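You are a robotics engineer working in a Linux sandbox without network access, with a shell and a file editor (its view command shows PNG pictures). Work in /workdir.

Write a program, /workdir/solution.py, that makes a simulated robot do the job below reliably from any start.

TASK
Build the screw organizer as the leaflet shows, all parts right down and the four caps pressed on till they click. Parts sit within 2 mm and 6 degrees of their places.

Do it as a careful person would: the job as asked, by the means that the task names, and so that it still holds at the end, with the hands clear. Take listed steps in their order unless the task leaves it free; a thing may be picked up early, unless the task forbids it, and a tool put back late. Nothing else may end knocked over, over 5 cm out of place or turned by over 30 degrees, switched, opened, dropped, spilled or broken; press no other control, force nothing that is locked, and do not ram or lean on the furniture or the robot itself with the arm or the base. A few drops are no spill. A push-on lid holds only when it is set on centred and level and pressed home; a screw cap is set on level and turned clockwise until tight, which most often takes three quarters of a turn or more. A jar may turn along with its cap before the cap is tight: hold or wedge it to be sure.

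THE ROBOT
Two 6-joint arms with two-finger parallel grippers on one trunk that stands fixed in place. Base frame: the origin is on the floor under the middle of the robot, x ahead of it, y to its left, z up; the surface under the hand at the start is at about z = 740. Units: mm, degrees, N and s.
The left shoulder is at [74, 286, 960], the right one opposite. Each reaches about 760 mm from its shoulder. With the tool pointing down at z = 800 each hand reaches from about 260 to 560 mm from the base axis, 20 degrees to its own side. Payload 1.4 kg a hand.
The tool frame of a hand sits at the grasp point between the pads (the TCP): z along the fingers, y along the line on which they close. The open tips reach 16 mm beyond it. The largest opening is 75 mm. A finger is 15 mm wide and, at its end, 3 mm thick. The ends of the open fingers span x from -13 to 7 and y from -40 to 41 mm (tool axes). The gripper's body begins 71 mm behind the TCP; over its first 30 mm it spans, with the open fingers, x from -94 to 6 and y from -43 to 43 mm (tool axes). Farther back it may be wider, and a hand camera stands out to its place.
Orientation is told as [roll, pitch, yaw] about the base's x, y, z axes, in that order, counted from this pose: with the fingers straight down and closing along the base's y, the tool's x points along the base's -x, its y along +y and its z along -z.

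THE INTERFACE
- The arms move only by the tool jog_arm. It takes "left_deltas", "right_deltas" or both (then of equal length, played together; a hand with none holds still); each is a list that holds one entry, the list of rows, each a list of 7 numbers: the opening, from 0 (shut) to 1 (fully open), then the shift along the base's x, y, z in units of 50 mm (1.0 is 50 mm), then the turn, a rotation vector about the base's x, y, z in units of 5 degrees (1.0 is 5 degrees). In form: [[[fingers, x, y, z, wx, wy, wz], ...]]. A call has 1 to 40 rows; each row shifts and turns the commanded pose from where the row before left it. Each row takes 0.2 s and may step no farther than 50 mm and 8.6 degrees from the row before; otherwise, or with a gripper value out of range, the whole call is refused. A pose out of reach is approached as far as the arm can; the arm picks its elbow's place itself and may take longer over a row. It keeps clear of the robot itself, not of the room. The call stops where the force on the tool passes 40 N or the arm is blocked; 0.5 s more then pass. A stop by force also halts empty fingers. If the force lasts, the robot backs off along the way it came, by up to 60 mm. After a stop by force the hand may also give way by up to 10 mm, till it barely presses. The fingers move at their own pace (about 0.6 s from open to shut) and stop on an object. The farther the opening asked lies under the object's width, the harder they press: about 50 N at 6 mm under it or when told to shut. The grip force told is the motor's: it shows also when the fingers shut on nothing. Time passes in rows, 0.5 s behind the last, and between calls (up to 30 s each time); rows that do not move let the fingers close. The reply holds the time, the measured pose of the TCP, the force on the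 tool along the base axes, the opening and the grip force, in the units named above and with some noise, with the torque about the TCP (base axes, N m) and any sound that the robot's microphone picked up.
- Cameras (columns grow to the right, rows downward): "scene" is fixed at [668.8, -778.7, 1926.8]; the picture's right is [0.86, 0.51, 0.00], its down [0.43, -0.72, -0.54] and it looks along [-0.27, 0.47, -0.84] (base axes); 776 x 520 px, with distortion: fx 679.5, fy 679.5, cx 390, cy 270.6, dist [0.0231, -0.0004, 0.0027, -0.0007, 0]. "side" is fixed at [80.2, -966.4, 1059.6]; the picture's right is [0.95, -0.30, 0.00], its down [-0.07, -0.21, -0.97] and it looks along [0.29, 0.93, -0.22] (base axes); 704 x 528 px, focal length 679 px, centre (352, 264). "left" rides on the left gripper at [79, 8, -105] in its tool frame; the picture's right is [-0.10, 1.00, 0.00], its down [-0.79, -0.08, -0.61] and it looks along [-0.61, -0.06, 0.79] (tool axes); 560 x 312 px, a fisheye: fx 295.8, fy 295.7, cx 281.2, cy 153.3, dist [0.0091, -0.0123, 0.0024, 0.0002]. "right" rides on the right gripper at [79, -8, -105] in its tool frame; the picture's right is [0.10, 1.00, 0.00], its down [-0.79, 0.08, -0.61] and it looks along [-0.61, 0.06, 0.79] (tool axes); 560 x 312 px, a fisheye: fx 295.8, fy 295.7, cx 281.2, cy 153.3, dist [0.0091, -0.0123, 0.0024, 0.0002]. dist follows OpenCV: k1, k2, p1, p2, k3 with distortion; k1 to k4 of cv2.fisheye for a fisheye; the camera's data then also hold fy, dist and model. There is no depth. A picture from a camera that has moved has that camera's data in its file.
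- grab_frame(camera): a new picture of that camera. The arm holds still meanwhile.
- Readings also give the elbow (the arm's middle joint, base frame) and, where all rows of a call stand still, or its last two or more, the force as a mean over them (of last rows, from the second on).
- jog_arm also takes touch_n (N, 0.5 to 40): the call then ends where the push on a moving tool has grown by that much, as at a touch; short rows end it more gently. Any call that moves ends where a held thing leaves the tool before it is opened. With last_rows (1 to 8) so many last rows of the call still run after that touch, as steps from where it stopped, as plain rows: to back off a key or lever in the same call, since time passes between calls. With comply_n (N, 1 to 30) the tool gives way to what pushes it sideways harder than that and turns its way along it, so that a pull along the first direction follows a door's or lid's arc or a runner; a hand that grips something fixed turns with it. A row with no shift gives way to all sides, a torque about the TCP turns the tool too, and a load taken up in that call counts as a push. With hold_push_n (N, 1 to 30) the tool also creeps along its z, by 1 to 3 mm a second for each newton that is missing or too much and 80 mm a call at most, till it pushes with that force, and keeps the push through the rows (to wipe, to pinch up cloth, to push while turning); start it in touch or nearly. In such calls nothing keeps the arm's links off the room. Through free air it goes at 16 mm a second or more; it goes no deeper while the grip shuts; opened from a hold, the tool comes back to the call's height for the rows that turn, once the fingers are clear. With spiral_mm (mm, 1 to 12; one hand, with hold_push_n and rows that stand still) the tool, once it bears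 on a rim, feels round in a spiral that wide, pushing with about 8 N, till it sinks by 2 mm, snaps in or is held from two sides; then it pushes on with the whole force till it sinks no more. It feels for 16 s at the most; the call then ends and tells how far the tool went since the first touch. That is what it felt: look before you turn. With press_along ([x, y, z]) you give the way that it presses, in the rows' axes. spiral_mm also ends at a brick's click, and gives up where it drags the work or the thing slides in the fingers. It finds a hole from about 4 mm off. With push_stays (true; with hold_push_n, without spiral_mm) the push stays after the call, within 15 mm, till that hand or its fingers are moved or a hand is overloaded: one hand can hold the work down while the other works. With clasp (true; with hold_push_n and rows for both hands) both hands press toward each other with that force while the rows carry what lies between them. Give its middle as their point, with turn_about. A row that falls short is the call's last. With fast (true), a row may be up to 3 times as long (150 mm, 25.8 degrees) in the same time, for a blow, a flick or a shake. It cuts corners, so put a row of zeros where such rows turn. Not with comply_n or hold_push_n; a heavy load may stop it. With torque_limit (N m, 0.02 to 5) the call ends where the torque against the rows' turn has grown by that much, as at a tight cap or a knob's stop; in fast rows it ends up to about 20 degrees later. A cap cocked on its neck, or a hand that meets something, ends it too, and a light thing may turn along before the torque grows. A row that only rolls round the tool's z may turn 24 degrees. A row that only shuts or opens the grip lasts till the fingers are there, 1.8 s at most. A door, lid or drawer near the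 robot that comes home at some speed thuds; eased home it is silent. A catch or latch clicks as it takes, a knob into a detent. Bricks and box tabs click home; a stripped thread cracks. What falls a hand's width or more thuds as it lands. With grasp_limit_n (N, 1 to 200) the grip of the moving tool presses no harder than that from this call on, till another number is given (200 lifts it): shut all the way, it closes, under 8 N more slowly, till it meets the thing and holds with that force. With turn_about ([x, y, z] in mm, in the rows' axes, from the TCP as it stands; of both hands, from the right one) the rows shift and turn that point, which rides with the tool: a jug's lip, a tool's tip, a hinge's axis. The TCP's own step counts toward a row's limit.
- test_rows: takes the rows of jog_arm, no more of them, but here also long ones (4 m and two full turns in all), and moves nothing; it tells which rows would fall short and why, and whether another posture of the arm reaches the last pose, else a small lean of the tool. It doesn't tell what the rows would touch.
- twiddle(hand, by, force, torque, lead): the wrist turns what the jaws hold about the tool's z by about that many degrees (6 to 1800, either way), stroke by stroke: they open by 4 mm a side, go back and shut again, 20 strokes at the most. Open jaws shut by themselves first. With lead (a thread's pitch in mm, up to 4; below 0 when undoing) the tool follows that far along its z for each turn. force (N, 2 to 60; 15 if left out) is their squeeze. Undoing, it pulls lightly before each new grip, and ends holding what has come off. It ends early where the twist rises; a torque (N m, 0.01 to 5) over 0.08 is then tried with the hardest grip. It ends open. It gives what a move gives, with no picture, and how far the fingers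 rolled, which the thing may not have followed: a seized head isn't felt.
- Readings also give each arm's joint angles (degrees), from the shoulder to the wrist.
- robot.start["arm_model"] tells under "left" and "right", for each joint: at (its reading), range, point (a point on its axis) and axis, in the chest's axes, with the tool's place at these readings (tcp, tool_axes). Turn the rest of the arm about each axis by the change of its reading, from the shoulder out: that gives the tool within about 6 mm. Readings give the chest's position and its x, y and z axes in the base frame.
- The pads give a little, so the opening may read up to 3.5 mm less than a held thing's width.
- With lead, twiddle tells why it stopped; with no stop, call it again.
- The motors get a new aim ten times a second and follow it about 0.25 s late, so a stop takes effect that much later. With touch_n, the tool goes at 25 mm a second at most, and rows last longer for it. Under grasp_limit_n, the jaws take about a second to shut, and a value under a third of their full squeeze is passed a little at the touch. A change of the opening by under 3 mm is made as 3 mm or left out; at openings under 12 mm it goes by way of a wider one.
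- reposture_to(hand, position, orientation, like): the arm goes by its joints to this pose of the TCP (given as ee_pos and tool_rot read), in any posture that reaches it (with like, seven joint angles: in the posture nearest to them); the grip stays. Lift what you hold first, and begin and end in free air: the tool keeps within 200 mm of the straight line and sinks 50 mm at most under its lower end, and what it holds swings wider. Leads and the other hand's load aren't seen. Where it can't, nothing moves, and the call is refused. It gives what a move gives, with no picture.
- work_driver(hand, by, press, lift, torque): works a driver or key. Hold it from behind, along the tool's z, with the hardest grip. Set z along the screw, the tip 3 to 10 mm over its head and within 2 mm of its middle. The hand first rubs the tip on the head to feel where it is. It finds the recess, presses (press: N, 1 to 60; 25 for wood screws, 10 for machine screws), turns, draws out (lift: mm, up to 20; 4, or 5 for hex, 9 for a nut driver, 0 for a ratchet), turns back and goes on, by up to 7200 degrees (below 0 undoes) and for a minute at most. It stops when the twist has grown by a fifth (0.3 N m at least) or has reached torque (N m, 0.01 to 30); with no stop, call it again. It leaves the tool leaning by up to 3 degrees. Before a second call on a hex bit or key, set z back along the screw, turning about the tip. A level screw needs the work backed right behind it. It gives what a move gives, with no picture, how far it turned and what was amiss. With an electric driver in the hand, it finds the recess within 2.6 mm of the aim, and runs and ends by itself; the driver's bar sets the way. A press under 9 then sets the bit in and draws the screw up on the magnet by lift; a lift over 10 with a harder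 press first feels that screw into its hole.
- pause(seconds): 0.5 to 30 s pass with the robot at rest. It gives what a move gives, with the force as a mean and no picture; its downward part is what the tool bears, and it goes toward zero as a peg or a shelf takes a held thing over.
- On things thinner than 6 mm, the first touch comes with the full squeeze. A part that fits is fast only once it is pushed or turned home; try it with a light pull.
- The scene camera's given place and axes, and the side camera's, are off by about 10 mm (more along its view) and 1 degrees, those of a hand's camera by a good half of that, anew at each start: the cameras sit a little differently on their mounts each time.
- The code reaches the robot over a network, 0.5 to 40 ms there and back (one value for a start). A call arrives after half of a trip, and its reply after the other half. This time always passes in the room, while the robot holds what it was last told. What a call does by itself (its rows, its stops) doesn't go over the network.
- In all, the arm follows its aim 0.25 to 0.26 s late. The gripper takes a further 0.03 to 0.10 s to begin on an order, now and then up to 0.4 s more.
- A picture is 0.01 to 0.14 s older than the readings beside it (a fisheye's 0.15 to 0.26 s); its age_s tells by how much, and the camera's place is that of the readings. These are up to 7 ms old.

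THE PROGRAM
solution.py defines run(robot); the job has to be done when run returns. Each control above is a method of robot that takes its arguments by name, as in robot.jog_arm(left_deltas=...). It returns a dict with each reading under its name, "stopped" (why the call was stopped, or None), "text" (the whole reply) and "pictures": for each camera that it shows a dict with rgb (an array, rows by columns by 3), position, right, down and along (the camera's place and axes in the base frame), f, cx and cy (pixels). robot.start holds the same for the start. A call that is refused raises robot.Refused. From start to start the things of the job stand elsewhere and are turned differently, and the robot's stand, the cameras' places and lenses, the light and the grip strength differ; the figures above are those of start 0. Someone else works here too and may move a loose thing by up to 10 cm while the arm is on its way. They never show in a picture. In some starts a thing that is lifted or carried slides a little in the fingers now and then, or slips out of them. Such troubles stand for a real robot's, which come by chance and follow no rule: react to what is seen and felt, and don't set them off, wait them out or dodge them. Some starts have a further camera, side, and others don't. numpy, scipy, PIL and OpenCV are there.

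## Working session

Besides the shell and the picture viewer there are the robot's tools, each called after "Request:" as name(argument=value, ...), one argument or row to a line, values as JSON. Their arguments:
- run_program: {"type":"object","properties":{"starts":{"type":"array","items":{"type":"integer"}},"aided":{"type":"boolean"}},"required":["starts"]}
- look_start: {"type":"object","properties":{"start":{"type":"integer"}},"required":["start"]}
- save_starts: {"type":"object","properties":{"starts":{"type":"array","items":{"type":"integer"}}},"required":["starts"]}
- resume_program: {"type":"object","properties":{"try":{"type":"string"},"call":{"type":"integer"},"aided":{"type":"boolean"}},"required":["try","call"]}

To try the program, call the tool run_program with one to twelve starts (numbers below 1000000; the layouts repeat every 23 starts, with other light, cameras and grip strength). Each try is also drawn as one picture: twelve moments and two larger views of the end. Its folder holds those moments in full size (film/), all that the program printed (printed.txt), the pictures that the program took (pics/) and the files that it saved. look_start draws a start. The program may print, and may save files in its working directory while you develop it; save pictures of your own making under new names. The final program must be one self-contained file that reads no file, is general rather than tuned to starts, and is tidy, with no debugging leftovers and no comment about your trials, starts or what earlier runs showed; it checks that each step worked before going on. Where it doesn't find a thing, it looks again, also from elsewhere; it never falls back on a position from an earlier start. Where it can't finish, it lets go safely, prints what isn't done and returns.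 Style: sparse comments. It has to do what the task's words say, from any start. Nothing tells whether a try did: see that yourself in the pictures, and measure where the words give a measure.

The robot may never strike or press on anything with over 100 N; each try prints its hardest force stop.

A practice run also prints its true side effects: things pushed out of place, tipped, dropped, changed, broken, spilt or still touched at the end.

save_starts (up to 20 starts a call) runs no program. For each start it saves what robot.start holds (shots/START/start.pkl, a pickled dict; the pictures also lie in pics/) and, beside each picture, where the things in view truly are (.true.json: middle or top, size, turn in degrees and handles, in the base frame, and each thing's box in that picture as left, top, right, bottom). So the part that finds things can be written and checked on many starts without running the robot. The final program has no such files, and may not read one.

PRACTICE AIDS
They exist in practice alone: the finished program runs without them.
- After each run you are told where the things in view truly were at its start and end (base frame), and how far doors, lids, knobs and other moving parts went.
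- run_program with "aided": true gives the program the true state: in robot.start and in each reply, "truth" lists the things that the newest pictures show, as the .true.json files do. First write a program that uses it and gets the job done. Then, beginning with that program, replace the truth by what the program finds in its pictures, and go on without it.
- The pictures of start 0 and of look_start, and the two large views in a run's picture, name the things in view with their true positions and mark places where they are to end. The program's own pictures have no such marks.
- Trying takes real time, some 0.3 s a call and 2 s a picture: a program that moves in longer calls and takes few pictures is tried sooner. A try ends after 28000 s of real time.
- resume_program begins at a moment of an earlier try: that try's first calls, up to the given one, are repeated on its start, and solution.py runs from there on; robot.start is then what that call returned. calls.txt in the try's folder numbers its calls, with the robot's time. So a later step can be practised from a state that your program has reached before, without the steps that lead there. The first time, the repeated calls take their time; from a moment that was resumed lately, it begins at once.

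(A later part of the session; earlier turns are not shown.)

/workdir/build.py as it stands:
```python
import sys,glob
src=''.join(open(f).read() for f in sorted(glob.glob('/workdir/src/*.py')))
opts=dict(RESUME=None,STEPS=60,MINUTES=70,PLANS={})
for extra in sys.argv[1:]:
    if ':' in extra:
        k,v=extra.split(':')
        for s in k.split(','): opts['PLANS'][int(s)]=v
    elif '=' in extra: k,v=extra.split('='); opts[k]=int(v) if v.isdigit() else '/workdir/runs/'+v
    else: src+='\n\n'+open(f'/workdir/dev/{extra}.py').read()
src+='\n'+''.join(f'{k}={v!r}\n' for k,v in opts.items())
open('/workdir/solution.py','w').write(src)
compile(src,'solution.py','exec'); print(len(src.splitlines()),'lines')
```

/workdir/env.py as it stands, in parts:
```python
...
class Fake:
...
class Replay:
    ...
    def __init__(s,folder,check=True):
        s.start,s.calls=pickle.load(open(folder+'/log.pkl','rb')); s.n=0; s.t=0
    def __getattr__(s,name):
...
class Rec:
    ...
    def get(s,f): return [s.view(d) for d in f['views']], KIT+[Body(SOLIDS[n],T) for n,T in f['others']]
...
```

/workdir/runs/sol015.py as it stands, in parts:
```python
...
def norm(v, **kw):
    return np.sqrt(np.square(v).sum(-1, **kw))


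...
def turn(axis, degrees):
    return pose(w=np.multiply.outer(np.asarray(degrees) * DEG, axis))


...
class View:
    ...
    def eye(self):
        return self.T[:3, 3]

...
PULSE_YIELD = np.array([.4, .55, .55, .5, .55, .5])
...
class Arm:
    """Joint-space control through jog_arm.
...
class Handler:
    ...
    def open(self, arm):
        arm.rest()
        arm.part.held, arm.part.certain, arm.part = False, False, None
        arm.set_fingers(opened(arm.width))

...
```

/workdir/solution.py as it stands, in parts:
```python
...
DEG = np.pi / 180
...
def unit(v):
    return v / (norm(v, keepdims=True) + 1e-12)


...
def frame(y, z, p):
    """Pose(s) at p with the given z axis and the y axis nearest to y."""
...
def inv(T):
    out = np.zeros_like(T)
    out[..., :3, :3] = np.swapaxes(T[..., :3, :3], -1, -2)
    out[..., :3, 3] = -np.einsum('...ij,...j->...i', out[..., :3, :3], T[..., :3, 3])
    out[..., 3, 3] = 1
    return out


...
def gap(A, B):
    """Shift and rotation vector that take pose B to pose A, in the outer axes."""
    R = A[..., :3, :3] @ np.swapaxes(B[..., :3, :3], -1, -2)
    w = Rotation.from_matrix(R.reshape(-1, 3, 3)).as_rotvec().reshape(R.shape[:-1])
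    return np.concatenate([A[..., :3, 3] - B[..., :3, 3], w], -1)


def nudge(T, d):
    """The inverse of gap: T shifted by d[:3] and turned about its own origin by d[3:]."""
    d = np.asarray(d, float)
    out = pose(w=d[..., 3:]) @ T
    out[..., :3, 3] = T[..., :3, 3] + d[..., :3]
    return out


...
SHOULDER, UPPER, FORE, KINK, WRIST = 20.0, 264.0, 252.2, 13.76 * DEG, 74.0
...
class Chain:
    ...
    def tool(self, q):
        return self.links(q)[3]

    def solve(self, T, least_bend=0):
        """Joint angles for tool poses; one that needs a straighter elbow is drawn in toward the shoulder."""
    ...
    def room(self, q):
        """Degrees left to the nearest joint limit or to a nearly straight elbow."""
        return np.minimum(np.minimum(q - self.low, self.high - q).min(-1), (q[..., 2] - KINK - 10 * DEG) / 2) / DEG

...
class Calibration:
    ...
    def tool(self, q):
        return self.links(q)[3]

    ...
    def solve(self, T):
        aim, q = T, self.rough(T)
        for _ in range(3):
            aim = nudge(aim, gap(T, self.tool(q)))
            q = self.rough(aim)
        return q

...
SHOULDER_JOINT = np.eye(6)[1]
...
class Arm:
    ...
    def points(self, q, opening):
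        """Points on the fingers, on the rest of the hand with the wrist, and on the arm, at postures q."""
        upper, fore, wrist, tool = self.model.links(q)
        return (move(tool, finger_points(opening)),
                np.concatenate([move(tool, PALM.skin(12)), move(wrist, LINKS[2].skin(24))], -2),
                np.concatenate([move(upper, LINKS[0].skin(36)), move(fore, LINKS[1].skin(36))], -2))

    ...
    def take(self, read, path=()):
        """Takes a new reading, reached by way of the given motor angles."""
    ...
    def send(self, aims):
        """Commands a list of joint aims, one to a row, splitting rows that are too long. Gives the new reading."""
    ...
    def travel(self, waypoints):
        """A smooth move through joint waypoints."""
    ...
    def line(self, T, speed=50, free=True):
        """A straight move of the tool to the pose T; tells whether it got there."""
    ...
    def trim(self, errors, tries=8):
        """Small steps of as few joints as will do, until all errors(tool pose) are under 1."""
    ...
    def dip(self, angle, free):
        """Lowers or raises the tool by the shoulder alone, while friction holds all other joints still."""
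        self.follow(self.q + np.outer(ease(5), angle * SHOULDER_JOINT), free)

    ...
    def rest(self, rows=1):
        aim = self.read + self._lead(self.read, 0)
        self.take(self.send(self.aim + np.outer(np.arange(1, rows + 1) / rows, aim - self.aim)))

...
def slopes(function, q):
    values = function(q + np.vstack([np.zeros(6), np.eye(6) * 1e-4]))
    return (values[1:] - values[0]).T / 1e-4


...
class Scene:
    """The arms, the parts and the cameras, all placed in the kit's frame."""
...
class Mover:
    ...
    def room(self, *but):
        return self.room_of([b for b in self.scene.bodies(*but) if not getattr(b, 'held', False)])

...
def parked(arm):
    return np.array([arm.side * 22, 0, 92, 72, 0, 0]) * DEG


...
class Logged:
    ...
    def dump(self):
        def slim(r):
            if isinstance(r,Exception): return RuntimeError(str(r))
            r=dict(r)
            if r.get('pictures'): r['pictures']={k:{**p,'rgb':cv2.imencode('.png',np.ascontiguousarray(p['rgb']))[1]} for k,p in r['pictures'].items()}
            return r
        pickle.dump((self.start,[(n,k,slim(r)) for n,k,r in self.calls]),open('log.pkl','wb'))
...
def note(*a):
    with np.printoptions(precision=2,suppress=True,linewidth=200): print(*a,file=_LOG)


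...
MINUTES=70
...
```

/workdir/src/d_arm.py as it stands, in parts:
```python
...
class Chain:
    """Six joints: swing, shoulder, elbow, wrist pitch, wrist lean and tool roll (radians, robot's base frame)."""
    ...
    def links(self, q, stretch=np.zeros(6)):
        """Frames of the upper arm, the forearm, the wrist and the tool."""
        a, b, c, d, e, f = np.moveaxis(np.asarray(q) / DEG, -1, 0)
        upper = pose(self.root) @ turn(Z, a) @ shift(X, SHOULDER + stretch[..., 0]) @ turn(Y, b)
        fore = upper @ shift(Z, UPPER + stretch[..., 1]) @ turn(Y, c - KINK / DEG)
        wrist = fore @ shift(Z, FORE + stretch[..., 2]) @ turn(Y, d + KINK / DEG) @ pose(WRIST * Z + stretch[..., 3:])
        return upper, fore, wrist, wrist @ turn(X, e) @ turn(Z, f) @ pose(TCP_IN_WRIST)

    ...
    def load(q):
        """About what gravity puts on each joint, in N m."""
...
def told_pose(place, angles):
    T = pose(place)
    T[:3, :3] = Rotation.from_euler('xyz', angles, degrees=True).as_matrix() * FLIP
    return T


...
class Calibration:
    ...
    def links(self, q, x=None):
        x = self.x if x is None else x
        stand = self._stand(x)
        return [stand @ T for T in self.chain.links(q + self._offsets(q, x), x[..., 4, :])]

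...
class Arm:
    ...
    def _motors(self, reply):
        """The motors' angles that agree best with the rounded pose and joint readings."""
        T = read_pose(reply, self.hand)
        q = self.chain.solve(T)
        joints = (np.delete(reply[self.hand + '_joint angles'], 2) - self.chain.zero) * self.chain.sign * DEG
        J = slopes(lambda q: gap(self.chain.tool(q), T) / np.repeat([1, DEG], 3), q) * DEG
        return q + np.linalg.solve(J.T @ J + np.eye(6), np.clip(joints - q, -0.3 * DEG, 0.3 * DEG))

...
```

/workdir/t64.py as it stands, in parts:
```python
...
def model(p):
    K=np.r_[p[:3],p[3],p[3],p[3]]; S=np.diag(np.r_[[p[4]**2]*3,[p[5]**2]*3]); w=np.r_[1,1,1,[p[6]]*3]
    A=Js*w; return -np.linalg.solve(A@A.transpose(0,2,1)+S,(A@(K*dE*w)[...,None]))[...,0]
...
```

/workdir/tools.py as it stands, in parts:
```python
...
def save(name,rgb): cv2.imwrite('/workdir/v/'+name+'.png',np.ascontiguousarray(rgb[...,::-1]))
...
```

View /workdir/v/a.png

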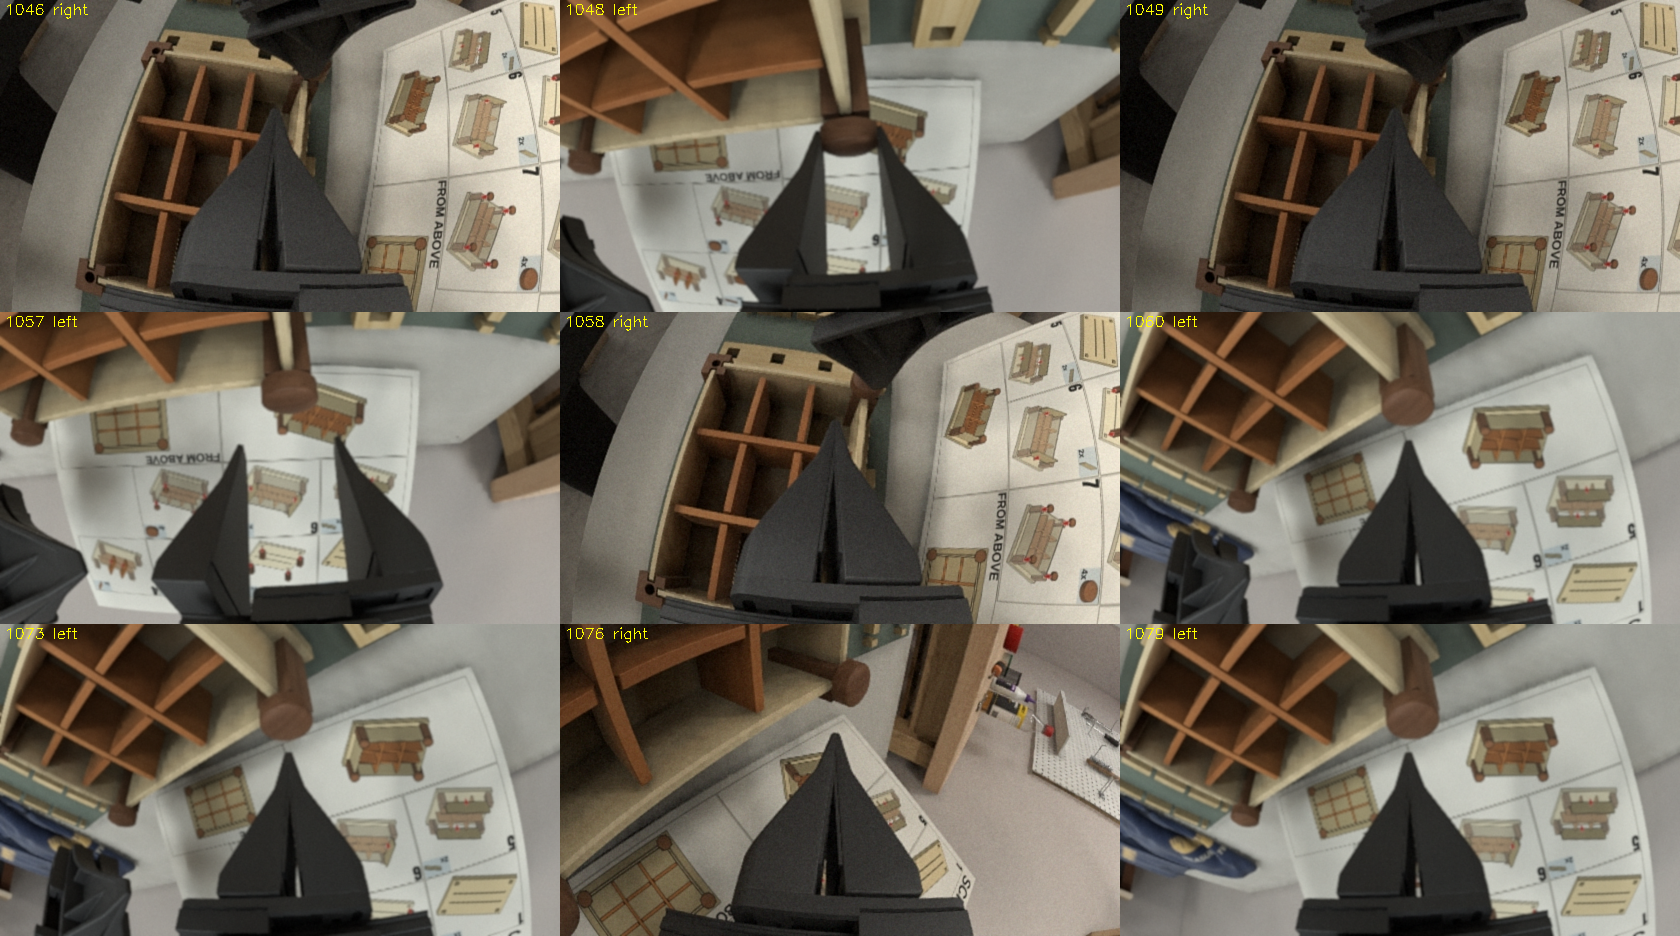

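```bash
cd /workdir && cat > dev/ctl.py <<'EOF'
import os, traceback
def run(robot):
    robot=Logged(robot); s=int(os.getcwd().split('start')[-1].split('_')[0]); robot.deadline=_time.time()+60*MINUTES
    try: ctl(robot,s)
    except TimeUp: pass
    except Exception: note(traceback.format_exc())
    robot.dump()
def ctl(robot,s):
    sc=Scene(robot); rng=np.random.default_rng(s)
    for a in sc.arms: a.asked=0; a.travel([parked(a)])
    arm=sc.arms[s%2]; kit=arm.model.kit
    def posture(far):
        while True:
            p=np.array([rng.uniform(300,600),arm.side*rng.uniform(20,330),rng.uniform(880,930)])
            way=unit(np.array([rng.uniform(-.3,1.2),rng.uniform(-.7,.7),-1]))
            T=inv(kit)@frame(rng.normal(size=3)*[1,1,0],way,p); q=arm.model.solve(T); bend=(q[2]-KINK)/DEG
            if arm.chain.room(q)>5 and (22<bend<42 if far else bend>45) and min(x[...,2].min() for x in arm.points(q,75))>115: return q
    for k in range(100):
        q=posture(k%2); arm.travel([q]); note('POSTURE',robot.n,q/DEG)
        if k<2:
            for _ in range(5):
                for w in (1,-1):
                    arm.take(arm.send(list(np.linspace(arm.aim,q+w*2.5*DEG,4)[1:])+[q+w*2.5*DEG]*2)); note('  rep',w,(arm.read-arm.aim)/DEG)
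            arm.rest()
        base=arm.model.tool(q)
        for j in range(3):
            T=nudge(base,np.r_[rng.normal(size=3)*[4,4,7],rng.normal(size=3)*0.7*DEG])
            if arm.chain.room(arm.model.solve(T))<2: continue
            arm.line(T,25); n=robot.n
            ok=arm.trim(lambda tool: gap(tool,T)/np.array([.3,.3,2,DEG,DEG,DEG]),7); note('  TRIMMED',ok,robot.n-n)
            rate=slopes(lambda q: arm.model.tool(q)[:,:3,3],arm.q)[2,1]; q0=arm.q
            arm.dip(-9/rate,False); note('  dip',(arm.q-q0)/DEG-SHOULDER_JOINT*-9/rate/DEG); arm.rest()
EOF
python build.py log ctl MINUTES=11 && cp solution.py runs/sol017.py
```

```text
2625 lines
```

Request:
run_program(
  starts=[0,1,2,3,4,5,6,8],
)

```text
start 0: the program ran to its end; ended at 496 s after 325 calls; force stops 0; side effects: none; picture: runs/017_start0/film.png
truly, at the start (base frame, mm): corner post middle [269.0, 151.0, 775.0], turned -178.0 degrees; corner post middle [264.0, 224.0, 775.0], turned 8.0 degrees; corner post middle [533.0, 102.0, 775.0], turned -143.0 degrees; corner post middle [581.0, 189.0, 775.0], turned -156.0 degrees; long wall middle [482.0, 190.0, 778.0], turned -90.0 degrees; long wall middle [424.0, 190.0, 778.0], turned -90.0 degrees; short wall middle [366.0, 190.0, 778.0], turned -90.0 degrees; short wall middle [308.0, 190.0, 778.0], turned -90.0 degrees; long divider middle [424.0, -430.0, 777.0], turned -90.0 degrees; cross divider middle [308.0, -430.0, 775.0], turned -90.0 degrees; long divider middle [482.0, -430.0, 777.0], turned -90.0 degrees; cross divider middle [366.0, -430.0, 775.0], turned -90.0 degrees; post cap middle [260.0, -233.0, 751.0], turned -48.0 degrees; post cap middle [366.0, -288.0, 762.0], turned -90.0 degrees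; post cap middle [424.0, -288.0, 762.0], turned -90.0 degrees; post cap middle [534.0, -227.0, 751.0], turned 121.0 degrees
truly, at the end (base frame, mm): corner post middle [269.0, 151.0, 775.0], turned -178.0 degrees; corner post middle [264.0, 224.0, 775.0], turned 8.0 degrees; corner post middle [533.0, 102.0, 775.0], turned -143.0 degrees; corner post middle [581.0, 189.0, 775.0], turned -156.0 degrees; long wall middle [482.0, 190.0, 778.0], turned -90.0 degrees; long wall middle [424.0, 190.0, 778.0], turned -90.0 degrees; short wall middle [366.0, 190.0, 778.0], turned -90.0 degrees; short wall middle [308.0, 190.0, 778.0], turned -90.0 degrees; long divider middle [424.0, -430.0, 777.0], turned -90.0 degrees; cross divider middle [308.0, -430.0, 775.0], turned -90.0 degrees; long divider middle [482.0, -430.0, 777.0], turned -90.0 degrees; cross divider middle [366.0, -430.0, 775.0], turned -90.0 degrees; post cap middle [260.0, -233.0, 751.0], turned -48.0 degrees; post cap middle [366.0, -288.0, 762.0], turned -90.0 degrees; post cap middle [424.0, -288.0, 762.0], turned -90.0 degrees; post cap middle [534.0, -227.0, 751.0], turned 121.0 degrees

start 1: the program ran to its end; ended at 527 s after 334 calls; force stops 0; side effects: none; picture: runs/017_start1/film.png
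truly, at the start (base frame, mm): corner post middle [335.0, 280.0, 775.0], turned -55.0 degrees; corner post middle [318.0, 218.0, 775.0], turned -136.0 degrees; corner post middle [674.0, 363.0, 775.0], turned -144.0 degrees; corner post middle [633.0, 208.0, 775.0], turned 93.0 degrees; long wall middle [582.0, 340.0, 778.0], turned -90.0 degrees; long wall middle [524.0, 340.0, 778.0], turned -90.0 degrees; short wall middle [466.0, 340.0, 778.0], turned -90.0 degrees; short wall middle [408.0, 340.0, 778.0], turned -90.0 degrees; long divider middle [524.0, -280.0, 777.0], turned -90.0 degrees; cross divider middle [408.0, -280.0, 775.0], turned -90.0 degrees; long divider middle [582.0, -280.0, 777.0], turned -90.0 degrees; cross divider middle [466.0, -280.0, 775.0], turned -90.0 degrees; post cap middle [330.0, -171.0, 751.0], turned 134.0 degrees; post cap middle [467.0, -167.0, 760.0], turned -118.0 degrees; post cap middle [524.0, -138.0, 762.0], turned -90.0 degrees; post cap middle [636.0, -101.0, 751.0], turned 52.0 degrees
truly, at the end (base frame, mm): corner post middle [335.0, 280.0, 775.0], turned -55.0 degrees; corner post middle [318.0, 218.0, 775.0], turned -136.0 degrees; corner post middle [674.0, 363.0, 775.0], turned -144.0 degrees; corner post middle [633.0, 208.0, 775.0], turned 93.0 degrees; long wall middle [582.0, 340.0, 778.0], turned -90.0 degrees; long wall middle [524.0, 340.0, 778.0], turned -90.0 degrees; short wall middle [466.0, 340.0, 778.0], turned -90.0 degrees; short wall middle [408.0, 340.0, 778.0], turned -90.0 degrees; long divider middle [524.0, -280.0, 777.0], turned -90.0 degrees; cross divider middle [408.0, -280.0, 775.0], turned -90.0 degrees; long divider middle [582.0, -280.0, 777.0], turned -90.0 degrees; cross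 divider middle [466.0, -280.0, 775.0], turned -90.0 degrees; post cap middle [330.0, -171.0, 751.0], turned 134.0 degrees; post cap middle [467.0, -167.0, 760.0], turned -118.0 degrees; post cap middle [524.0, -138.0, 762.0], turned -90.0 degrees; post cap middle [636.0, -101.0, 751.0], turned 52.0 degrees

start 2: the program ran to its end; ended at 499 s after 335 calls; force stops 0; side effects: none; picture: runs/017_start2/film.png
truly, at the start (base frame, mm): corner post middle [312.0, 330.0, 775.0], turned -35.0 degrees; corner post middle [281.0, 403.0, 752.0], turned 86.0 degrees; corner post middle [584.0, 404.0, 775.0], turned -62.0 degrees; corner post middle [580.0, 222.0, 775.0], turned 31.0 degrees; long wall middle [532.0, 340.0, 778.0], turned -90.0 degrees; long wall middle [474.0, 340.0, 778.0], turned -90.0 degrees; short wall middle [416.0, 340.0, 778.0], turned -90.0 degrees; short wall middle [358.0, 340.0, 778.0], turned -90.0 degrees; long divider middle [474.0, -280.0, 777.0], turned -90.0 degrees; cross divider middle [358.0, -280.0, 775.0], turned -90.0 degrees; long divider middle [532.0, -280.0, 777.0], turned -90.0 degrees; cross divider middle [416.0, -280.0, 775.0], turned -90.0 degrees; post cap middle [302.0, -153.0, 751.0], turned 97.0 degrees; post cap middle [386.0, -171.0, 760.0], turned -178.0 degrees; post cap middle [474.0, -138.0, 762.0], turned -90.0 degrees; post cap middle [581.0, -110.0, 751.0], turned -32.0 degrees
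truly, at the end (base frame, mm): corner post middle [312.0, 330.0, 775.0], turned -35.0 degrees; corner post middle [281.0, 403.0, 752.0], turned 86.0 degrees; corner post middle [584.0, 404.0, 775.0], turned -62.0 degrees; corner post middle [580.0, 222.0, 775.0], turned 31.0 degrees; long wall middle [532.0, 340.0, 778.0], turned -90.0 degrees; long wall middle [474.0, 340.0, 778.0], turned -90.0 degrees; short wall middle [416.0, 340.0, 778.0], turned -90.0 degrees; short wall middle [358.0, 340.0, 778.0], turned -90.0 degrees; long divider middle [474.0, -280.0, 777.0], turned -90.0 degrees; cross divider middle [358.0, -280.0, 775.0], turned -90.0 degrees; long divider middle [532.0, -280.0, 777.0], turned -90.0 degrees; cross divider middle [416.0, -280.0, 775.0], turned -90.0 degrees; post cap middle [302.0, -153.0, 751.0], turned 97.0 degrees; post cap middle [386.0, -171.0, 760.0], turned -178.0 degrees; post cap middle [474.0, -138.0, 762.0], turned -90.0 degrees; post cap middle [581.0, -110.0, 751.0], turned -32.0 degrees

start 3: the program ran to its end; ended at 524 s after 346 calls; force stops 0; side effects: none; picture: runs/017_start3/film.png
truly, at the start (base frame, mm): corner post middle [305.0, 175.0, 775.0], turned -76.0 degrees; corner post middle [280.0, -198.0, 752.0], turned 92.0 degrees; corner post middle [474.0, 98.0, 785.0], turned -90.0 degrees; corner post middle [623.0, 225.0, 775.0], turned 164.0 degrees; long wall middle [532.0, 240.0, 778.0], turned -90.0 degrees; long wall middle [474.0, 240.0, 778.0], turned -90.0 degrees; short wall middle [416.0, 240.0, 778.0], turned -90.0 degrees; short wall middle [358.0, 240.0, 778.0], turned -90.0 degrees; long divider middle [474.0, -380.0, 777.0], turned -90.0 degrees;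 cross divider middle [358.0, -380.0, 775.0], turned -90.0 degrees; long divider middle [532.0, -380.0, 777.0], turned -90.0 degrees; cross divider middle [416.0, -380.0, 775.0], turned -90.0 degrees; post cap middle [273.0, -271.0, 751.0], turned -148.0 degrees; post cap middle [408.0, -215.0, 760.0], turned 67.0 degrees; post cap middle [474.0, -238.0, 762.0], turned -90.0 degrees; post cap middle [532.0, -238.0, 762.0], turned -90.0 degrees
truly, at the end (base frame, mm): corner post middle [305.0, 175.0, 775.0], turned -76.0 degrees; corner post middle [280.0, -198.0, 752.0], turned 92.0 degrees; corner post middle [474.0, 98.0, 785.0], turned -90.0 degrees; corner post middle [623.0, 225.0, 775.0], turned 164.0 degrees; long wall middle [532.0, 240.0, 778.0], turned -90.0 degrees; long wall middle [474.0, 240.0, 778.0], turned -90.0 degrees; short wall middle [416.0, 240.0, 778.0], turned -90.0 degrees; short wall middle [358.0, 240.0, 778.0], turned -90.0 degrees; long divider middle [474.0, -380.0, 777.0], turned -90.0 degrees; cross divider middle [358.0, -380.0, 775.0], turned -90.0 degrees; long divider middle [532.0, -380.0, 777.0], turned -90.0 degrees; cross divider middle [416.0, -380.0, 775.0], turned -90.0 degrees; post cap middle [273.0, -271.0, 751.0], turned -148.0 degrees; post cap middle [408.0, -215.0, 760.0], turned 67.0 degrees; post cap middle [474.0, -238.0, 762.0], turned -90.0 degrees; post cap middle [532.0, -238.0, 762.0], turned -90.0 degrees

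start 4: the program ran to its end; ended at 504 s after 332 calls; force stops 0; side effects: none; picture: runs/017_start4/film.png
truly, at the start (base frame, mm): corner post middle [338.0, 320.0, 775.0], turned -65.0 degrees; corner post middle [352.0, 206.0, 775.0], turned -60.0 degrees; corner post middle [670.0, 218.0, 752.0], turned 93.0 degrees; corner post middle [647.0, 275.0, 775.0], turned 43.0 degrees; long wall middle [582.0, 340.0, 778.0], turned -90.0 degrees; long wall middle [524.0, 340.0, 778.0], turned -90.0 degrees; short wall middle [466.0, 340.0, 778.0], turned -90.0 degrees; short wall middle [408.0, 340.0, 778.0], turned -90.0 degrees; long divider middle [524.0, -280.0, 777.0], turned -90.0 degrees; cross divider middle [408.0, -280.0, 775.0], turned -90.0 degrees; long divider middle [582.0, -280.0, 777.0], turned -90.0 degrees; cross divider middle [466.0, -280.0, 775.0], turned -90.0 degrees; post cap middle [363.0, -202.0, 751.0], turned 139.0 degrees; post cap middle [470.0, -182.0, 760.0], turned -104.0 degrees; post cap middle [524.0, -138.0, 762.0], turned -90.0 degrees; post cap middle [633.0, -106.0, 751.0], turned -135.0 degrees
truly, at the end (base frame, mm): corner post middle [338.0, 320.0, 775.0], turned -65.0 degrees; corner post middle [352.0, 206.0, 775.0], turned -60.0 degrees; corner post middle [670.0, 218.0, 752.0], turned 93.0 degrees; corner post middle [647.0, 275.0, 775.0], turned 43.0 degrees; long wall middle [582.0, 340.0, 778.0], turned -90.0 degrees; long wall middle [524.0, 340.0, 778.0], turned -90.0 degrees; short wall middle [466.0, 340.0, 778.0], turned -90.0 degrees; short wall middle [408.0, 340.0, 778.0], turned -90.0 degrees; long divider middle [524.0, -280.0, 777.0], turned -90.0 degrees;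 cross divider middle [408.0, -280.0, 775.0], turned -90.0 degrees; long divider middle [582.0, -280.0, 777.0], turned -90.0 degrees; cross divider middle [466.0, -280.0, 775.0], turned -90.0 degrees; post cap middle [363.0, -202.0, 751.0], turned 139.0 degrees; post cap middle [470.0, -182.0, 760.0], turned -104.0 degrees; post cap middle [524.0, -138.0, 762.0], turned -90.0 degrees; post cap middle [633.0, -106.0, 751.0], turned -135.0 degrees

start 5: the program ran to its end; ended at 536 s after 342 calls; force stops 0; side effects: none; picture: runs/017_start5/film.png
truly, at the start (base frame, mm): corner post middle [337.0, 115.0, 775.0], turned 93.0 degrees; corner post middle [355.0, 287.0, 775.0], turned -4.0 degrees; corner post middle [642.0, 265.0, 775.0], turned -31.0 degrees; corner post middle [651.0, 367.0, 775.0], turned 137.0 degrees; long wall middle [582.0, 340.0, 778.0], turned -90.0 degrees; long wall middle [524.0, 340.0, 778.0], turned -90.0 degrees; short wall middle [466.0, 340.0, 778.0], turned -90.0 degrees; short wall middle [408.0, 340.0, 778.0], turned -90.0 degrees; long divider middle [524.0, -280.0, 777.0], turned -90.0 degrees; cross divider middle [408.0, -280.0, 775.0], turned -90.0 degrees; long divider middle [582.0, -280.0, 777.0], turned -90.0 degrees; cross divider middle [466.0, -280.0, 775.0], turned -90.0 degrees; post cap middle [392.0, -172.0, 760.0], turned -55.0 degrees; post cap middle [466.0, -138.0, 762.0], turned -90.0 degrees; post cap middle [524.0, -138.0, 762.0], turned -90.0 degrees; post cap middle [650.0, -103.0, 751.0], turned 179.0 degrees
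truly, at the end (base frame, mm): corner post middle [337.0, 115.0, 775.0], turned 93.0 degrees; corner post middle [355.0, 287.0, 775.0], turned -4.0 degrees; corner post middle [642.0, 265.0, 775.0], turned -31.0 degrees; corner post middle [651.0, 367.0, 775.0], turned 137.0 degrees; long wall middle [582.0, 340.0, 778.0], turned -90.0 degrees; long wall middle [524.0, 340.0, 778.0], turned -90.0 degrees; short wall middle [466.0, 340.0, 778.0], turned -90.0 degrees; short wall middle [408.0, 340.0, 778.0], turned -90.0 degrees; long divider middle [524.0, -280.0, 777.0], turned -90.0 degrees; cross divider middle [408.0, -280.0, 775.0], turned -90.0 degrees; long divider middle [582.0, -280.0, 777.0], turned -90.0 degrees; cross divider middle [466.0, -280.0, 775.0], turned -90.0 degrees; post cap middle [392.0, -172.0, 760.0], turned -55.0 degrees; post cap middle [466.0, -138.0, 762.0], turned -90.0 degrees; post cap middle [524.0, -138.0, 762.0], turned -90.0 degrees; post cap middle [650.0, -103.0, 751.0], turned 179.0 degrees

start 6: the program ran to its end; ended at 517 s after 340 calls; force stops 0; side effects: none; picture: runs/017_start6/film.png
truly, at the start (base frame, mm): corner post middle [277.0, 296.0, 752.0], turned -170.0 degrees; corner post middle [280.0, 126.0, 775.0], turned 78.0 degrees; corner post middle [609.0, 220.0, 752.0], turned 64.0 degrees; corner post middle [603.0, 158.0, 752.0], turned 92.0 degrees; long wall middle [532.0, 240.0, 778.0], turned -90.0 degrees; long wall middle [474.0, 240.0, 778.0], turned -90.0 degrees; short wall middle [416.0, 240.0, 778.0], turned -90.0 degrees; short wall middle [358.0, 240.0, 778.0], turned -90.0 degrees; long divider middle [474.0, -380.0, 777.0], turned -90.0 degrees; cross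 divider middle [358.0, -380.0, 775.0], turned -90.0 degrees; long divider middle [532.0, -380.0, 777.0], turned -90.0 degrees; cross divider middle [416.0, -380.0, 775.0], turned -90.0 degrees; post cap middle [306.0, -305.0, 751.0], turned 33.0 degrees; post cap middle [415.0, -263.0, 760.0], turned 1.0 degrees; post cap middle [485.0, -215.0, 760.0], turned -173.0 degrees; post cap middle [532.0, -238.0, 762.0], turned -90.0 degrees
truly, at the end (base frame, mm): corner post middle [277.0, 296.0, 752.0], turned -170.0 degrees; corner post middle [280.0, 126.0, 775.0], turned 78.0 degrees; corner post middle [609.0, 220.0, 752.0], turned 64.0 degrees; corner post middle [603.0, 158.0, 752.0], turned 92.0 degrees; long wall middle [532.0, 240.0, 778.0], turned -90.0 degrees; long wall middle [474.0, 240.0, 778.0], turned -90.0 degrees; short wall middle [416.0, 240.0, 778.0], turned -90.0 degrees; short wall middle [358.0, 240.0, 778.0], turned -90.0 degrees; long divider middle [474.0, -380.0, 777.0], turned -90.0 degrees; cross divider middle [358.0, -380.0, 775.0], turned -90.0 degrees; long divider middle [532.0, -380.0, 777.0], turned -90.0 degrees; cross divider middle [416.0, -380.0, 775.0], turned -90.0 degrees; post cap middle [306.0, -305.0, 751.0], turned 33.0 degrees; post cap middle [415.0, -263.0, 760.0], turned 1.0 degrees; post cap middle [485.0, -215.0, 760.0], turned -173.0 degrees; post cap middle [532.0, -238.0, 762.0], turned -90.0 degrees

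start 8: the program ran to its end; ended at 506 s after 323 calls; force stops 0; side effects: none; picture: runs/017_start8/film.png
truly, at the start (base frame, mm): corner post middle [319.0, 368.0, 775.0], turned 158.0 degrees; corner post middle [316.0, 238.0, 775.0], turned -156.0 degrees; corner post middle [474.0, 198.0, 785.0], turned -90.0 degrees; corner post middle [574.0, 316.0, 775.0], turned -169.0 degrees; long wall middle [532.0, 340.0, 778.0], turned -90.0 degrees; long wall middle [474.0, 340.0, 778.0], turned -90.0 degrees; short wall middle [416.0, 340.0, 778.0], turned -90.0 degrees; short wall middle [358.0, 340.0, 778.0], turned -90.0 degrees; long divider middle [474.0, -280.0, 777.0], turned -90.0 degrees; cross divider middle [358.0, -280.0, 775.0], turned -90.0 degrees; long divider middle [532.0, -280.0, 777.0], turned -90.0 degrees; cross divider middle [416.0, -280.0, 775.0], turned -90.0 degrees; post cap middle [346.0, -185.0, 760.0], turned -90.0 degrees; post cap middle [416.0, -138.0, 762.0], turned -90.0 degrees; post cap middle [474.0, -138.0, 762.0], turned -90.0 degrees; post cap middle [532.0, -138.0, 762.0], turned -90.0 degrees
truly, at the end (base frame, mm): corner post middle [319.0, 368.0, 775.0], turned 158.0 degrees; corner post middle [316.0, 238.0, 775.0], turned -156.0 degrees; corner post middle [474.0, 198.0, 785.0], turned -90.0 degrees; corner post middle [574.0, 316.0, 775.0], turned -169.0 degrees; long wall middle [532.0, 340.0, 778.0], turned -90.0 degrees; long wall middle [474.0, 340.0, 778.0], turned -90.0 degrees; short wall middle [416.0, 340.0, 778.0], turned -90.0 degrees; short wall middle [358.0, 340.0, 778.0], turned -90.0 degrees; long divider middle [474.0, -280.0, 777.0], turned -90.0 degrees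; cross divider middle [358.0, -280.0, 775.0], turned -90.0 degrees; long divider middle [532.0, -280.0, 777.0], turned -90.0 degrees; cross divider middle [416.0, -280.0, 775.0], turned -90.0 degrees; post cap middle [346.0, -185.0, 760.0], turned -90.0 degrees; post cap middle [416.0, -138.0, 762.0], turned -90.0 degrees; post cap middle [474.0, -138.0, 762.0], turned -90.0 degrees; post cap middle [532.0, -138.0, 762.0], turned -90.0 degrees
```

```bash
cd /workdir && for s in 0 1; do grep "rep\|POSTURE" runs/017_start$s/dev.txt | head -22 | cut -c1-80 | paste - - ; done; grep -h TRIMMED runs/017*/dev.txt | sort | uniq -c; grep -h "ANCHOR\|Trace\|TEXT" runs/017*/dev.txt | sort | uniq -c | head; python - <<'EOF'
import glob,re,numpy as np
np.set_printoptions(precision=2,suppress=True)
for far in (0,1):
    L=[];D=[];T=[]
    for f in glob.glob('/workdir/runs/017*/dev.txt'):
        k=-1
        for l in open(f):
            v=lambda: np.array(re.findall(r'\[(.*?)\]',l)[0].split(),float)
            if 'POSTURE' in l: k+=1
            if k%2!=far or k<0: continue
            if 'line' in l: L.append(v())
            if 'dip' in l: D.append(v())
            if 'travel' in l: T.append(v())
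    print(far,'line rms',np.sqrt(np.mean(np.square(L),0)),np.mean(L,0),'dip',np.sqrt(np.mean(np.square(D),0)),'travel',np.sqrt(np.mean(np.square(T),0)))
EOF
```

```text
POSTURE 5 [-7.8  34.13 84.11 38.53 29.52 95.93]	  rep 1 [-0.19 -1.16 -0.64 -0.98 -0.95 -0.62]
  rep -1 [0.16 1.02 1.45 0.64 0.66 0.58]	  rep 1 [-0.14 -1.34  0.36 -1.48 -1.02 -0.71]
  rep -1 [0.15 1.58 0.58 1.17 0.83 0.69]	  rep 1 [-0.23 -0.9  -0.51 -1.13 -1.13 -0.81]
  rep -1 [0.08 1.13 1.64 0.23 0.67 0.56]	  rep 1 [-0.22 -1.   -0.3  -1.14 -1.15 -0.61]
  rep -1 [0.11 1.39 0.84 0.86 0.9  0.66]	  rep 1 [-0.24 -1.23 -0.16 -1.19 -1.2  -0.75]
  rep -1 [0.32 1.29 1.06 0.81 0.87 0.59]	POSTURE 40 [-13.79  50.58  53.47  73.14  -6.62  -4.67]
  rep 1 [-0.2  -1.41 -0.28 -1.09 -0.78 -0.73]	  rep -1 [0.26 1.43 1.04 0.67 1.05 0.81]
  rep 1 [-0.19 -1.06 -0.46 -0.64 -0.88 -0.62]	  rep -1 [0.07 1.87 0.32 1.11 0.94 0.5 ]
  rep 1 [-0.2  -1.37 -0.2  -0.98 -0.78 -0.83]	  rep -1 [0.17 0.88 1.94 0.32 0.83 0.5 ]
  rep 1 [-0.11 -0.94 -0.29 -1.   -0.87 -0.64]	  rep -1 [0.03 1.48 0.88 0.79 0.62 0.49]
  rep 1 [-0.24 -0.96 -0.77 -0.54 -0.68 -0.65]	  rep -1 [0.18 1.64 0.51 1.03 0.79 0.71]
POSTURE 5 [ 19.48  12.64 112.48  43.09 -16.65   7.71]	  rep 1 [-0.26 -1.07 -0.58 -0.83 -0.56 -0.61]
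  rep -1 [0.31 1.37 0.77 0.75 0.76 0.54]	  rep 1 [-0.54 -0.72 -0.68 -0.74 -0.92 -0.69]
  rep -1 [0.26 1.06 0.98 0.71 0.93 0.88]	  rep 1 [-0.56 -0.62 -0.71 -0.7  -0.86 -0.89]
  rep -1 [0.28 1.35 0.71 0.89 0.79 0.42]	  rep 1 [-0.38 -0.96 -0.32 -0.62 -0.87 -0.91]
  rep -1 [0.26 0.78 1.12 0.76 0.94 0.76]	  rep 1 [-0.47 -0.77 -0.66 -0.49 -0.76 -0.9 ]
  rep -1 [0.28 1.03 0.83 1.02 1.04 0.42]	POSTURE 29 [  9.09  51.4   52.45  57.82 -31.91 -36.24]
  rep 1 [-0.23 -1.37 -1.06 -0.61 -0.68 -0.81]	  rep -1 [0.13 2.2  0.54 1.18 1.03 0.57]
  rep 1 [-0.07 -1.56 -0.25 -1.12 -0.77 -0.52]	  rep -1 [0.22 2.61 0.44 0.95 1.22 0.87]
  rep 1 [-0.01 -1.47 -0.74 -1.04 -0.78 -0.7 ]	  rep -1 [0.05 1.79 0.89 0.81 1.09 0.85]
  rep 1 [-0.01 -1.42  0.31 -0.73 -0.68 -0.74]	  rep -1 [0.1  1.57 1.16 0.45 1.2  0.98]
  rep 1 [-0.08 -1.52 -0.36 -0.63 -0.8  -0.65]	  rep -1 [0.11 2.33 0.48 1.31 1.13 0.43]
     50   TRIMMED False 7
     22   TRIMMED True 0
     92   TRIMMED True 1
     89   TRIMMED True 2
     49   TRIMMED True 3
     29   TRIMMED True 4
     23   TRIMMED True 5
     14   TRIMMED True 6
     15   TRIMMED True 7
0 line rms [0.95 0.73 1.11] [-0.04  0.   -0.03] dip [0.01 0.27 0.06 0.07 0.03 0.01] travel [0.1  0.31 0.58 0.37 0.14 0.14]
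1 line rms [1.21 0.88 2.31] [-0.   -0.06 -0.43] dip [0.01 0.35 0.37 0.2  0.02 0.02] travel [0.12 0.23 0.28 0.28 0.15 0.14]
```

```bash
cd /workdir && cat > t72.py <<'EOF'
from env import *
import re
C=[];A=[]
for f in sorted(glob.glob('runs/017*')):
    start=pickle.load(open(f+'/log.pkl','rb'))[0]; s=int(f.split('start')[1]); arm=Arm(Fake(start),('left','right')[s%2]); G=[]
    for l in open(f+'/dev.txt'):
        if 'POSTURE' in l: G.append((np.array(re.findall(r'\[(.*?)\]',l)[0].split(),float)*DEG,[]))
        if ' rep ' in l: G[-1][1].append(np.array(re.findall(r'\[(.*?)\]',l)[0].split(),float)*DEG)
    for q,e in G[:2]:
        e=np.array(e).reshape(5,2,6); e=(e-e.mean(0)).reshape(10,6)*1.118
        J=slopes(lambda x:gap(arm.chain.tool(x),arm.chain.tool(q)),q); c=e@J.T/np.repeat([1,DEG],3)
        R=turn(Z,q[0]/DEG)[:3,:3]; c=np.c_[c[:,:3]@R,c[:,3:]@R]
        w=e@slopes(lambda x:arm.chain.links(x)[2][:,:3,3],q).T@R
        print(s,'bend %.0f'%((q[2]-KINK)/DEG),'joint',e.std(0)/DEG,'cart',c.std(0),'wrist',w.std(0)); C.append(c)
C=np.array(C); print(np.corrcoef(C.reshape(-1,6).T)); 
for k in (1,2,3): print(k,(C[:,k:]*C[:,:-k]).mean((0,1))/(C*C).mean((0,1)))
print(np.round(C[0],2)); print(np.round(C[3],2))
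EOF
python t72.py
```

```text
0 bend 70 joint [0.07 0.2  0.41 0.28 0.11 0.07] cart [0.93 0.57 1.12 0.09 0.13 0.1 ] wrist [0.92 0.55 1.  ]
0 bend 40 joint [0.07 0.3  0.47 0.28 0.13 0.12] cart [0.75 0.6  0.95 0.13 0.19 0.09] wrist [0.77 0.61 1.05]
1 bend 99 joint [0.09 0.22 0.16 0.13 0.13 0.18] cart [0.83 0.42 0.62 0.12 0.15 0.18] wrist [0.77 0.51 0.74]
1 bend 39 joint [0.08 0.3  0.43 0.29 0.07 0.18] cart [1.63 0.73 2.44 0.07 0.45 0.16] wrist [0.74 0.68 2.3 ]
2 bend 83 joint [0.07 0.15 0.22 0.16 0.09 0.11] cart [0.74 0.45 0.55 0.1  0.12 0.1 ] wrist [0.67 0.46 0.55]
2 bend 24 joint [0.06 0.27 0.43 0.27 0.07 0.15] cart [1.12 0.5  1.53 0.07 0.36 0.14] wrist [0.48 0.51 1.63]
3 bend 95 joint [0.13 0.28 0.19 0.16 0.16 0.28] cart [0.78 0.72 1.16 0.16 0.14 0.16] wrist [0.81 0.73 1.34]
3 bend 37 joint [0.24 0.5  0.95 0.58 0.15 0.22] cart [1.14 2.25 2.64 0.12 0.2  0.13] wrist [1.27 2.17 2.49]
4 bend 66 joint [0.16 0.33 0.45 0.22 0.19 0.12] cart [1.24 1.11 2.04 0.12 0.25 0.14] wrist [1.15 1.28 1.75]
4 bend 31 joint [0.12 0.58 0.91 0.46 0.09 0.17] cart [1.14 1.11 1.88 0.08 0.19 0.14] wrist [1.39 1.07 1.9 ]
5 bend 108 joint [0.14 0.12 0.13 0.08 0.14 0.19] cart [0.61 0.46 0.29 0.13 0.06 0.09] wrist [0.56 0.65 0.29]
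5 bend 36 joint [0.06 0.23 0.48 0.42 0.1  0.13] cart [0.46 0.56 1.04 0.1  0.19 0.12] wrist [0.42 0.57 0.99]
6 bend 93 joint [0.13 0.28 0.4  0.37 0.09 0.17] cart [1.46 0.72 1.38 0.09 0.15 0.12] wrist [1.31 0.78 1.3 ]
6 bend 31 joint [0.19 0.51 0.96 0.48 0.07 0.14] cart [1.6  1.63 2.29 0.05 0.3  0.14] wrist [1.29 1.63 2.19]
8 bend 114 joint [0.26 0.18 0.31 0.31 0.16 0.3 ] cart [1.02 1.04 1.76 0.12 0.14 0.11] wrist [0.73 1.21 1.7 ]
8 bend 35 joint [0.1  0.55 0.74 0.28 0.08 0.13] cart [1.34 0.83 1.74 0.08 0.22 0.06] wrist [1.36 0.83 1.8 ]
[[ 1.   -0.09  0.24  0.15 -0.48  0.01]
 [-0.09  1.   -0.29 -0.    0.12  0.23]
 [ 0.24 -0.29  1.   -0.04 -0.72 -0.15]
 [ 0.15 -0.   -0.04  1.   -0.03  0.  ]
 [-0.48  0.12 -0.72 -0.03  1.    0.14]
 [ 0.01  0.23 -0.15  0.    0.14  1.  ]]
1 [ 0.04  0.21 -0.12 -0.09 -0.28 -0.04]
2 [-0.25 -0.32 -0.16 -0.15 -0.21 -0.29]
3 [ 0.08 -0.23  0.07  0.05  0.23 -0.05]
[[ 1.34 -0.32  2.68 -0.11 -0.29 -0.12]
 [-1.08  0.37  0.35  0.12 -0.01  0.08]
 [-1.8   0.41 -1.41 -0.08  0.12  0.05]
 [ 0.77 -0.29 -0.04 -0.02  0.17 -0.1 ]
 [ 0.83 -0.12 -0.6  -0.    0.08  0.09]
 [-0.59 -0.46 -1.19  0.1  -0.12  0.01]
 [ 0.01  0.03 -0.97  0.1   0.08 -0.07]
 [ 0.82 -0.91  0.68 -0.1  -0.08 -0.15]
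 [-0.37  0.    0.3   0.09  0.01  0.05]
 [ 0.08  1.29  0.21 -0.1   0.04  0.16]]
[[ 2.06 -1.77  2.42 -0.1  -0.44 -0.08]
 [-0.42  0.29 -0.14  0.06  0.1   0.2 ]
 [ 0.54  0.28  0.21  0.08 -0.14 -0.13]
 [ 0.32  0.8  -3.55 -0.05  0.37 -0.04]
 [ 2.29  0.81  2.04  0.04 -0.61  0.11]
 [ 0.14 -0.53  2.11  0.08 -0.22 -0.16]
 [-3.78  0.49 -4.76 -0.08  0.94  0.11]
 [ 0.71 -0.28  2.87  0.   -0.49 -0.26]
 [-1.12  0.2   0.09  0.07  0.25 -0.01]
 [-0.75 -0.29 -1.3  -0.09  0.24  0.27]]
```

```bash
cd /workdir && cat > ds.py <<'EOF'
from env import *
def extract(folder):
    start,calls=pickle.load(open(folder+'/log.pkl','rb')); arms={h:Arm(Fake(start),h) for h in ('left','right')}; out=[]
    cmd={h:a.chain.tool(a.read) for h,a in arms.items()}; read={h:a.read for h,a in arms.items()}
    for n,(name,kw,r) in enumerate(calls):
        if isinstance(r,Exception): continue
        if name=='reposture_to': cmd[kw['hand']]=told_pose(kw['position'],kw['orientation'])
        if name!='jog_arm': continue
        h='left' if 'left_deltas' in kw else 'right'; a=arms[h]; rows=np.array(kw[h+'_deltas'][0]); Ts=[cmd[h]]
        for row in rows: Ts.append(nudge(Ts[-1],np.round(row[1:]*ROW_UNIT/ROW_GRAIN)*ROW_GRAIN))
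        new={k:b._motors(r) for k,b in arms.items()}; o='left' if h=='right' else 'right'
        bad=bool(r['stopped'] or 'short by' in r['text'])
        out.append(dict(n=n,hand=h,aims=a.chain.solve(np.array(Ts)),before=read[h],after=new[h],other=new[o]-read[o],oq=new[o],t=r['time_s'],bad=bad,grip=rows[-1,0],opening=r[h+'_opening'],
                        J=slopes(lambda q:gap(a.chain.tool(q),a.chain.tool(new[h])),new[h]),force=r.get(h+'_mean force',r[h+'_ft_force']),wrench=np.r_[r[h+'_ft_force'],r[h+'_ft_torque']]))
        read=new; cmd[h]=a.chain.tool(new[h]) if bad else Ts[-1]
    return out
if __name__=='__main__':
    D={}
    for f in sorted(glob.glob('runs/%s_*'%sys.argv[1])):
        if os.path.exists(f+'/log.pkl'): D[f[5:]]=extract(f)
    pickle.dump(D,open('ds%s.pkl'%sys.argv[1],'wb'))
EOF
python ds.py 017; cat > t73.py <<'EOF'
from env import *
D=pickle.load(open('ds017.pkl','rb')); rows=[]
for si,(name,calls) in enumerate(D.items()):
    for c in calls[3:]:
        a=c['aims'][1:]; d=c['after']-c['before']; load=Chain.load(c['after']); pulse=len(a)==3 and abs(a[0]-a[1]).max()<0.02*DEG and abs(a[1]-a[2]).max()>0.2*DEG
        Ji=np.linalg.inv(c['J']); sens=norm(Ji[:,:3])/DEG
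        for j in range(6):
            if pulse:
                w=np.sign(a[0,j]-a[2,j])
                if abs(a[0,j]-a[2,j])<0.2*DEG: continue
                rows.append((si,c['n'],j,1,w,load[j],(a[0,j]-c['before'][j])/DEG,d[j]/DEG,sens[j],c['t'],*(Ji[j,:3]/DEG)))
            elif len(a)>=4 and abs(d[j])>0.5*DEG and abs(a[-3,j]-a[-2,j])<0.05*DEG:
                w=np.sign(a[-2,j]-c['after'][j])
                if w!=np.sign(d[j]) and abs(d[j])<3*DEG: continue
                rows.append((si,c['n'],j,0,np.sign(d[j]),load[j],(a[-2,j]-c['after'][j])/DEG,d[j]/DEG,sens[j],c['t'],*(Ji[j,:3]/DEG)))
R=np.array(rows); np.save('t73.npy',R)
for j in range(6):
    r=R[R[:,2]==j]; p=r[:,3]==1; w=r[:,4]; S=np.eye(8)[r[:,0].astype(int)]
    lead=np.where(p,r[:,6]-r[:,7]/PULSE_YIELD[j],r[:,6]); ok=~p|(r[:,7]*w>0.04); ok&=abs(lead)<4
    A=np.c_[S,S*w[:,None],r[:,5],w*abs(r[:,5]),w*p,w*r[:,8]]
    x=np.linalg.lstsq(A[ok],lead[ok],rcond=None)[0]; e=lead-A@x
    print('J%d'%(j+1),'n',(~p).sum(),p.sum(),'stuck %.2f'%(1-ok[p].mean()),'bias',x[:8],'fric',x[8:16],'load,|load|,pulse,sens',x[16:],'sd move %.2f pulse %.2f'%(e[ok&~p].std(),e[ok&p].std()))
    out=[]
    for lag in (1,2,3,4,6,9):
        i=np.flatnonzero(ok); m={(r[k,0],r[k,1]):k for k in i}; P=np.array([(e[k],e[m[r[k,0],r[k,1]+lag]],w[k]==w[m[r[k,0],r[k,1]+lag]]) for k in i if (r[k,0],r[k,1]+lag) in m])
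        out.append('%d: %.2f/%.2f'%(lag,*[np.corrcoef(P[P[:,2]==s,:2].T)[0,1] for s in (1,0)]))
    print('   corr same/opposite way',*out)
EOF
python t73.py
```

```text
J1 n 531 0 stuck nan bias [-0.    0.01  0.    0.   -0.01 -0.    0.    0.02] fric [0.23 0.32 0.32 0.41 0.34 0.25 0.27 0.31] load,|load|,pulse,sens [0.   0.   0.   0.75] sd move 0.16 pulse nan
   corr same/opposite way 1: 0.52/-0.61 2: 0.64/-0.19 3: -0.31/-0.67 4: 0.58/-0.02 6: 0.64/-0.19 9: -0.32/-0.22
J2 n 982 107 stuck 0.06 bias [0.13 0.02 0.08 0.05 0.1  0.05 0.05 0.03] fric [0.46 0.55 0.55 0.47 0.53 0.6  0.53 0.39] load,|load|,pulse,sens [-0.03  0.11 -0.56 -0.62] sd move 0.26 pulse 0.78
   corr same/opposite way 1: 0.12/-0.12 2: 0.14/0.09 3: 0.09/-0.12 4: 0.17/0.04 6: 0.00/0.10 9: -0.14/0.05
J3 n 625 1 stuck 1.00 bias [-0.49 -0.27 -0.32 -0.26 -0.33 -0.36 -0.26 -0.3 ] fric [1.09 0.85 0.79 0.9  0.98 0.92 0.77 0.68] load,|load|,pulse,sens [ 0.03  0.02  0.   -0.38] sd move 0.46 pulse nan
   corr same/opposite way 1: 0.47/0.07 2: -0.10/-0.46 3: 0.74/-0.13 4: 0.07/-0.10 6: 0.07/-0.09 9: -0.04/0.21
J4 n 632 515 stuck 0.12 bias [ 0.02 -0.03 -0.04 -0.06 -0.01 -0.01  0.05  0.1 ] fric [1.14 1.03 0.96 0.76 1.12 0.97 0.94 0.95] load,|load|,pulse,sens [-0.05  0.21 -0.25 -1.08] sd move 0.32 pulse 0.49
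   corr same/opposite way 1: 0.47/-0.05 2: 0.07/-0.09 3: 0.07/0.02 4: 0.15/0.10 6: -0.02/0.04 9: 0.11/-0.00
J5 n 561 554 stuck 0.07 bias [ 0.04 -0.01 -0.02 -0.04 -0.   -0.05  0.05  0.01] fric [0.73 0.74 0.83 0.65 0.59 0.69 0.78 0.69] load,|load|,pulse,sens [-0.36  0.78 -0.13 -0.39] sd move 0.13 pulse 0.23
   corr same/opposite way 1: 0.35/-0.20 2: 0.02/-0.09 3: -0.00/-0.02 4: 0.02/0.01 6: 0.07/-0.11 9: 0.02/0.03
J6 n 602 845 stuck 0.10 bias [ 0.03  0.01  0.01 -0.02 -0.02  0.    0.02  0.03] fric [0.72 0.79 0.65 1.   1.   0.95 0.73 0.91] load,|load|,pulse,sens [ 0.   -0.   -0.29 -0.49] sd move 0.15 pulse 0.31
   corr same/opposite way 1: 0.27/-0.16 2: -0.04/0.03 3: 0.05/-0.03 4: -0.11/-0.08 6: 0.04/0.07 9: -0.01/-0.03/workdir/t73.py:22: RuntimeWarning: Mean of empty slice.
  print('J%d'%(j+1),'n',(~p).sum(),p.sum(),'stuck %.2f'%(1-ok[p].mean()),'bias',x[:8],'fric',x[8:16],'load,|load|,pulse,sens',x[16:],'sd move %.2f pulse %.2f'%(e[ok&~p].std(),e[ok&p].std()))
numpy/_core/_methods.py:144: RuntimeWarning: invalid value encountered in scalar divide
  ret = ret.dtype.type(ret / rcount)
numpy/_core/_methods.py:222: RuntimeWarning: Degrees of freedom <= 0 for slice
  ret = _var(a, axis=axis, dtype=dtype, out=out, ddof=ddof,
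numpy/_core/_methods.py:180: RuntimeWarning: invalid value encountered in divide
  arrmean = um.true_divide(arrmean, div, out=arrmean,
numpy/_core/_methods.py:214: RuntimeWarning: invalid value encountered in scalar divide
  ret = ret.dtype.type(ret / rcount)
```

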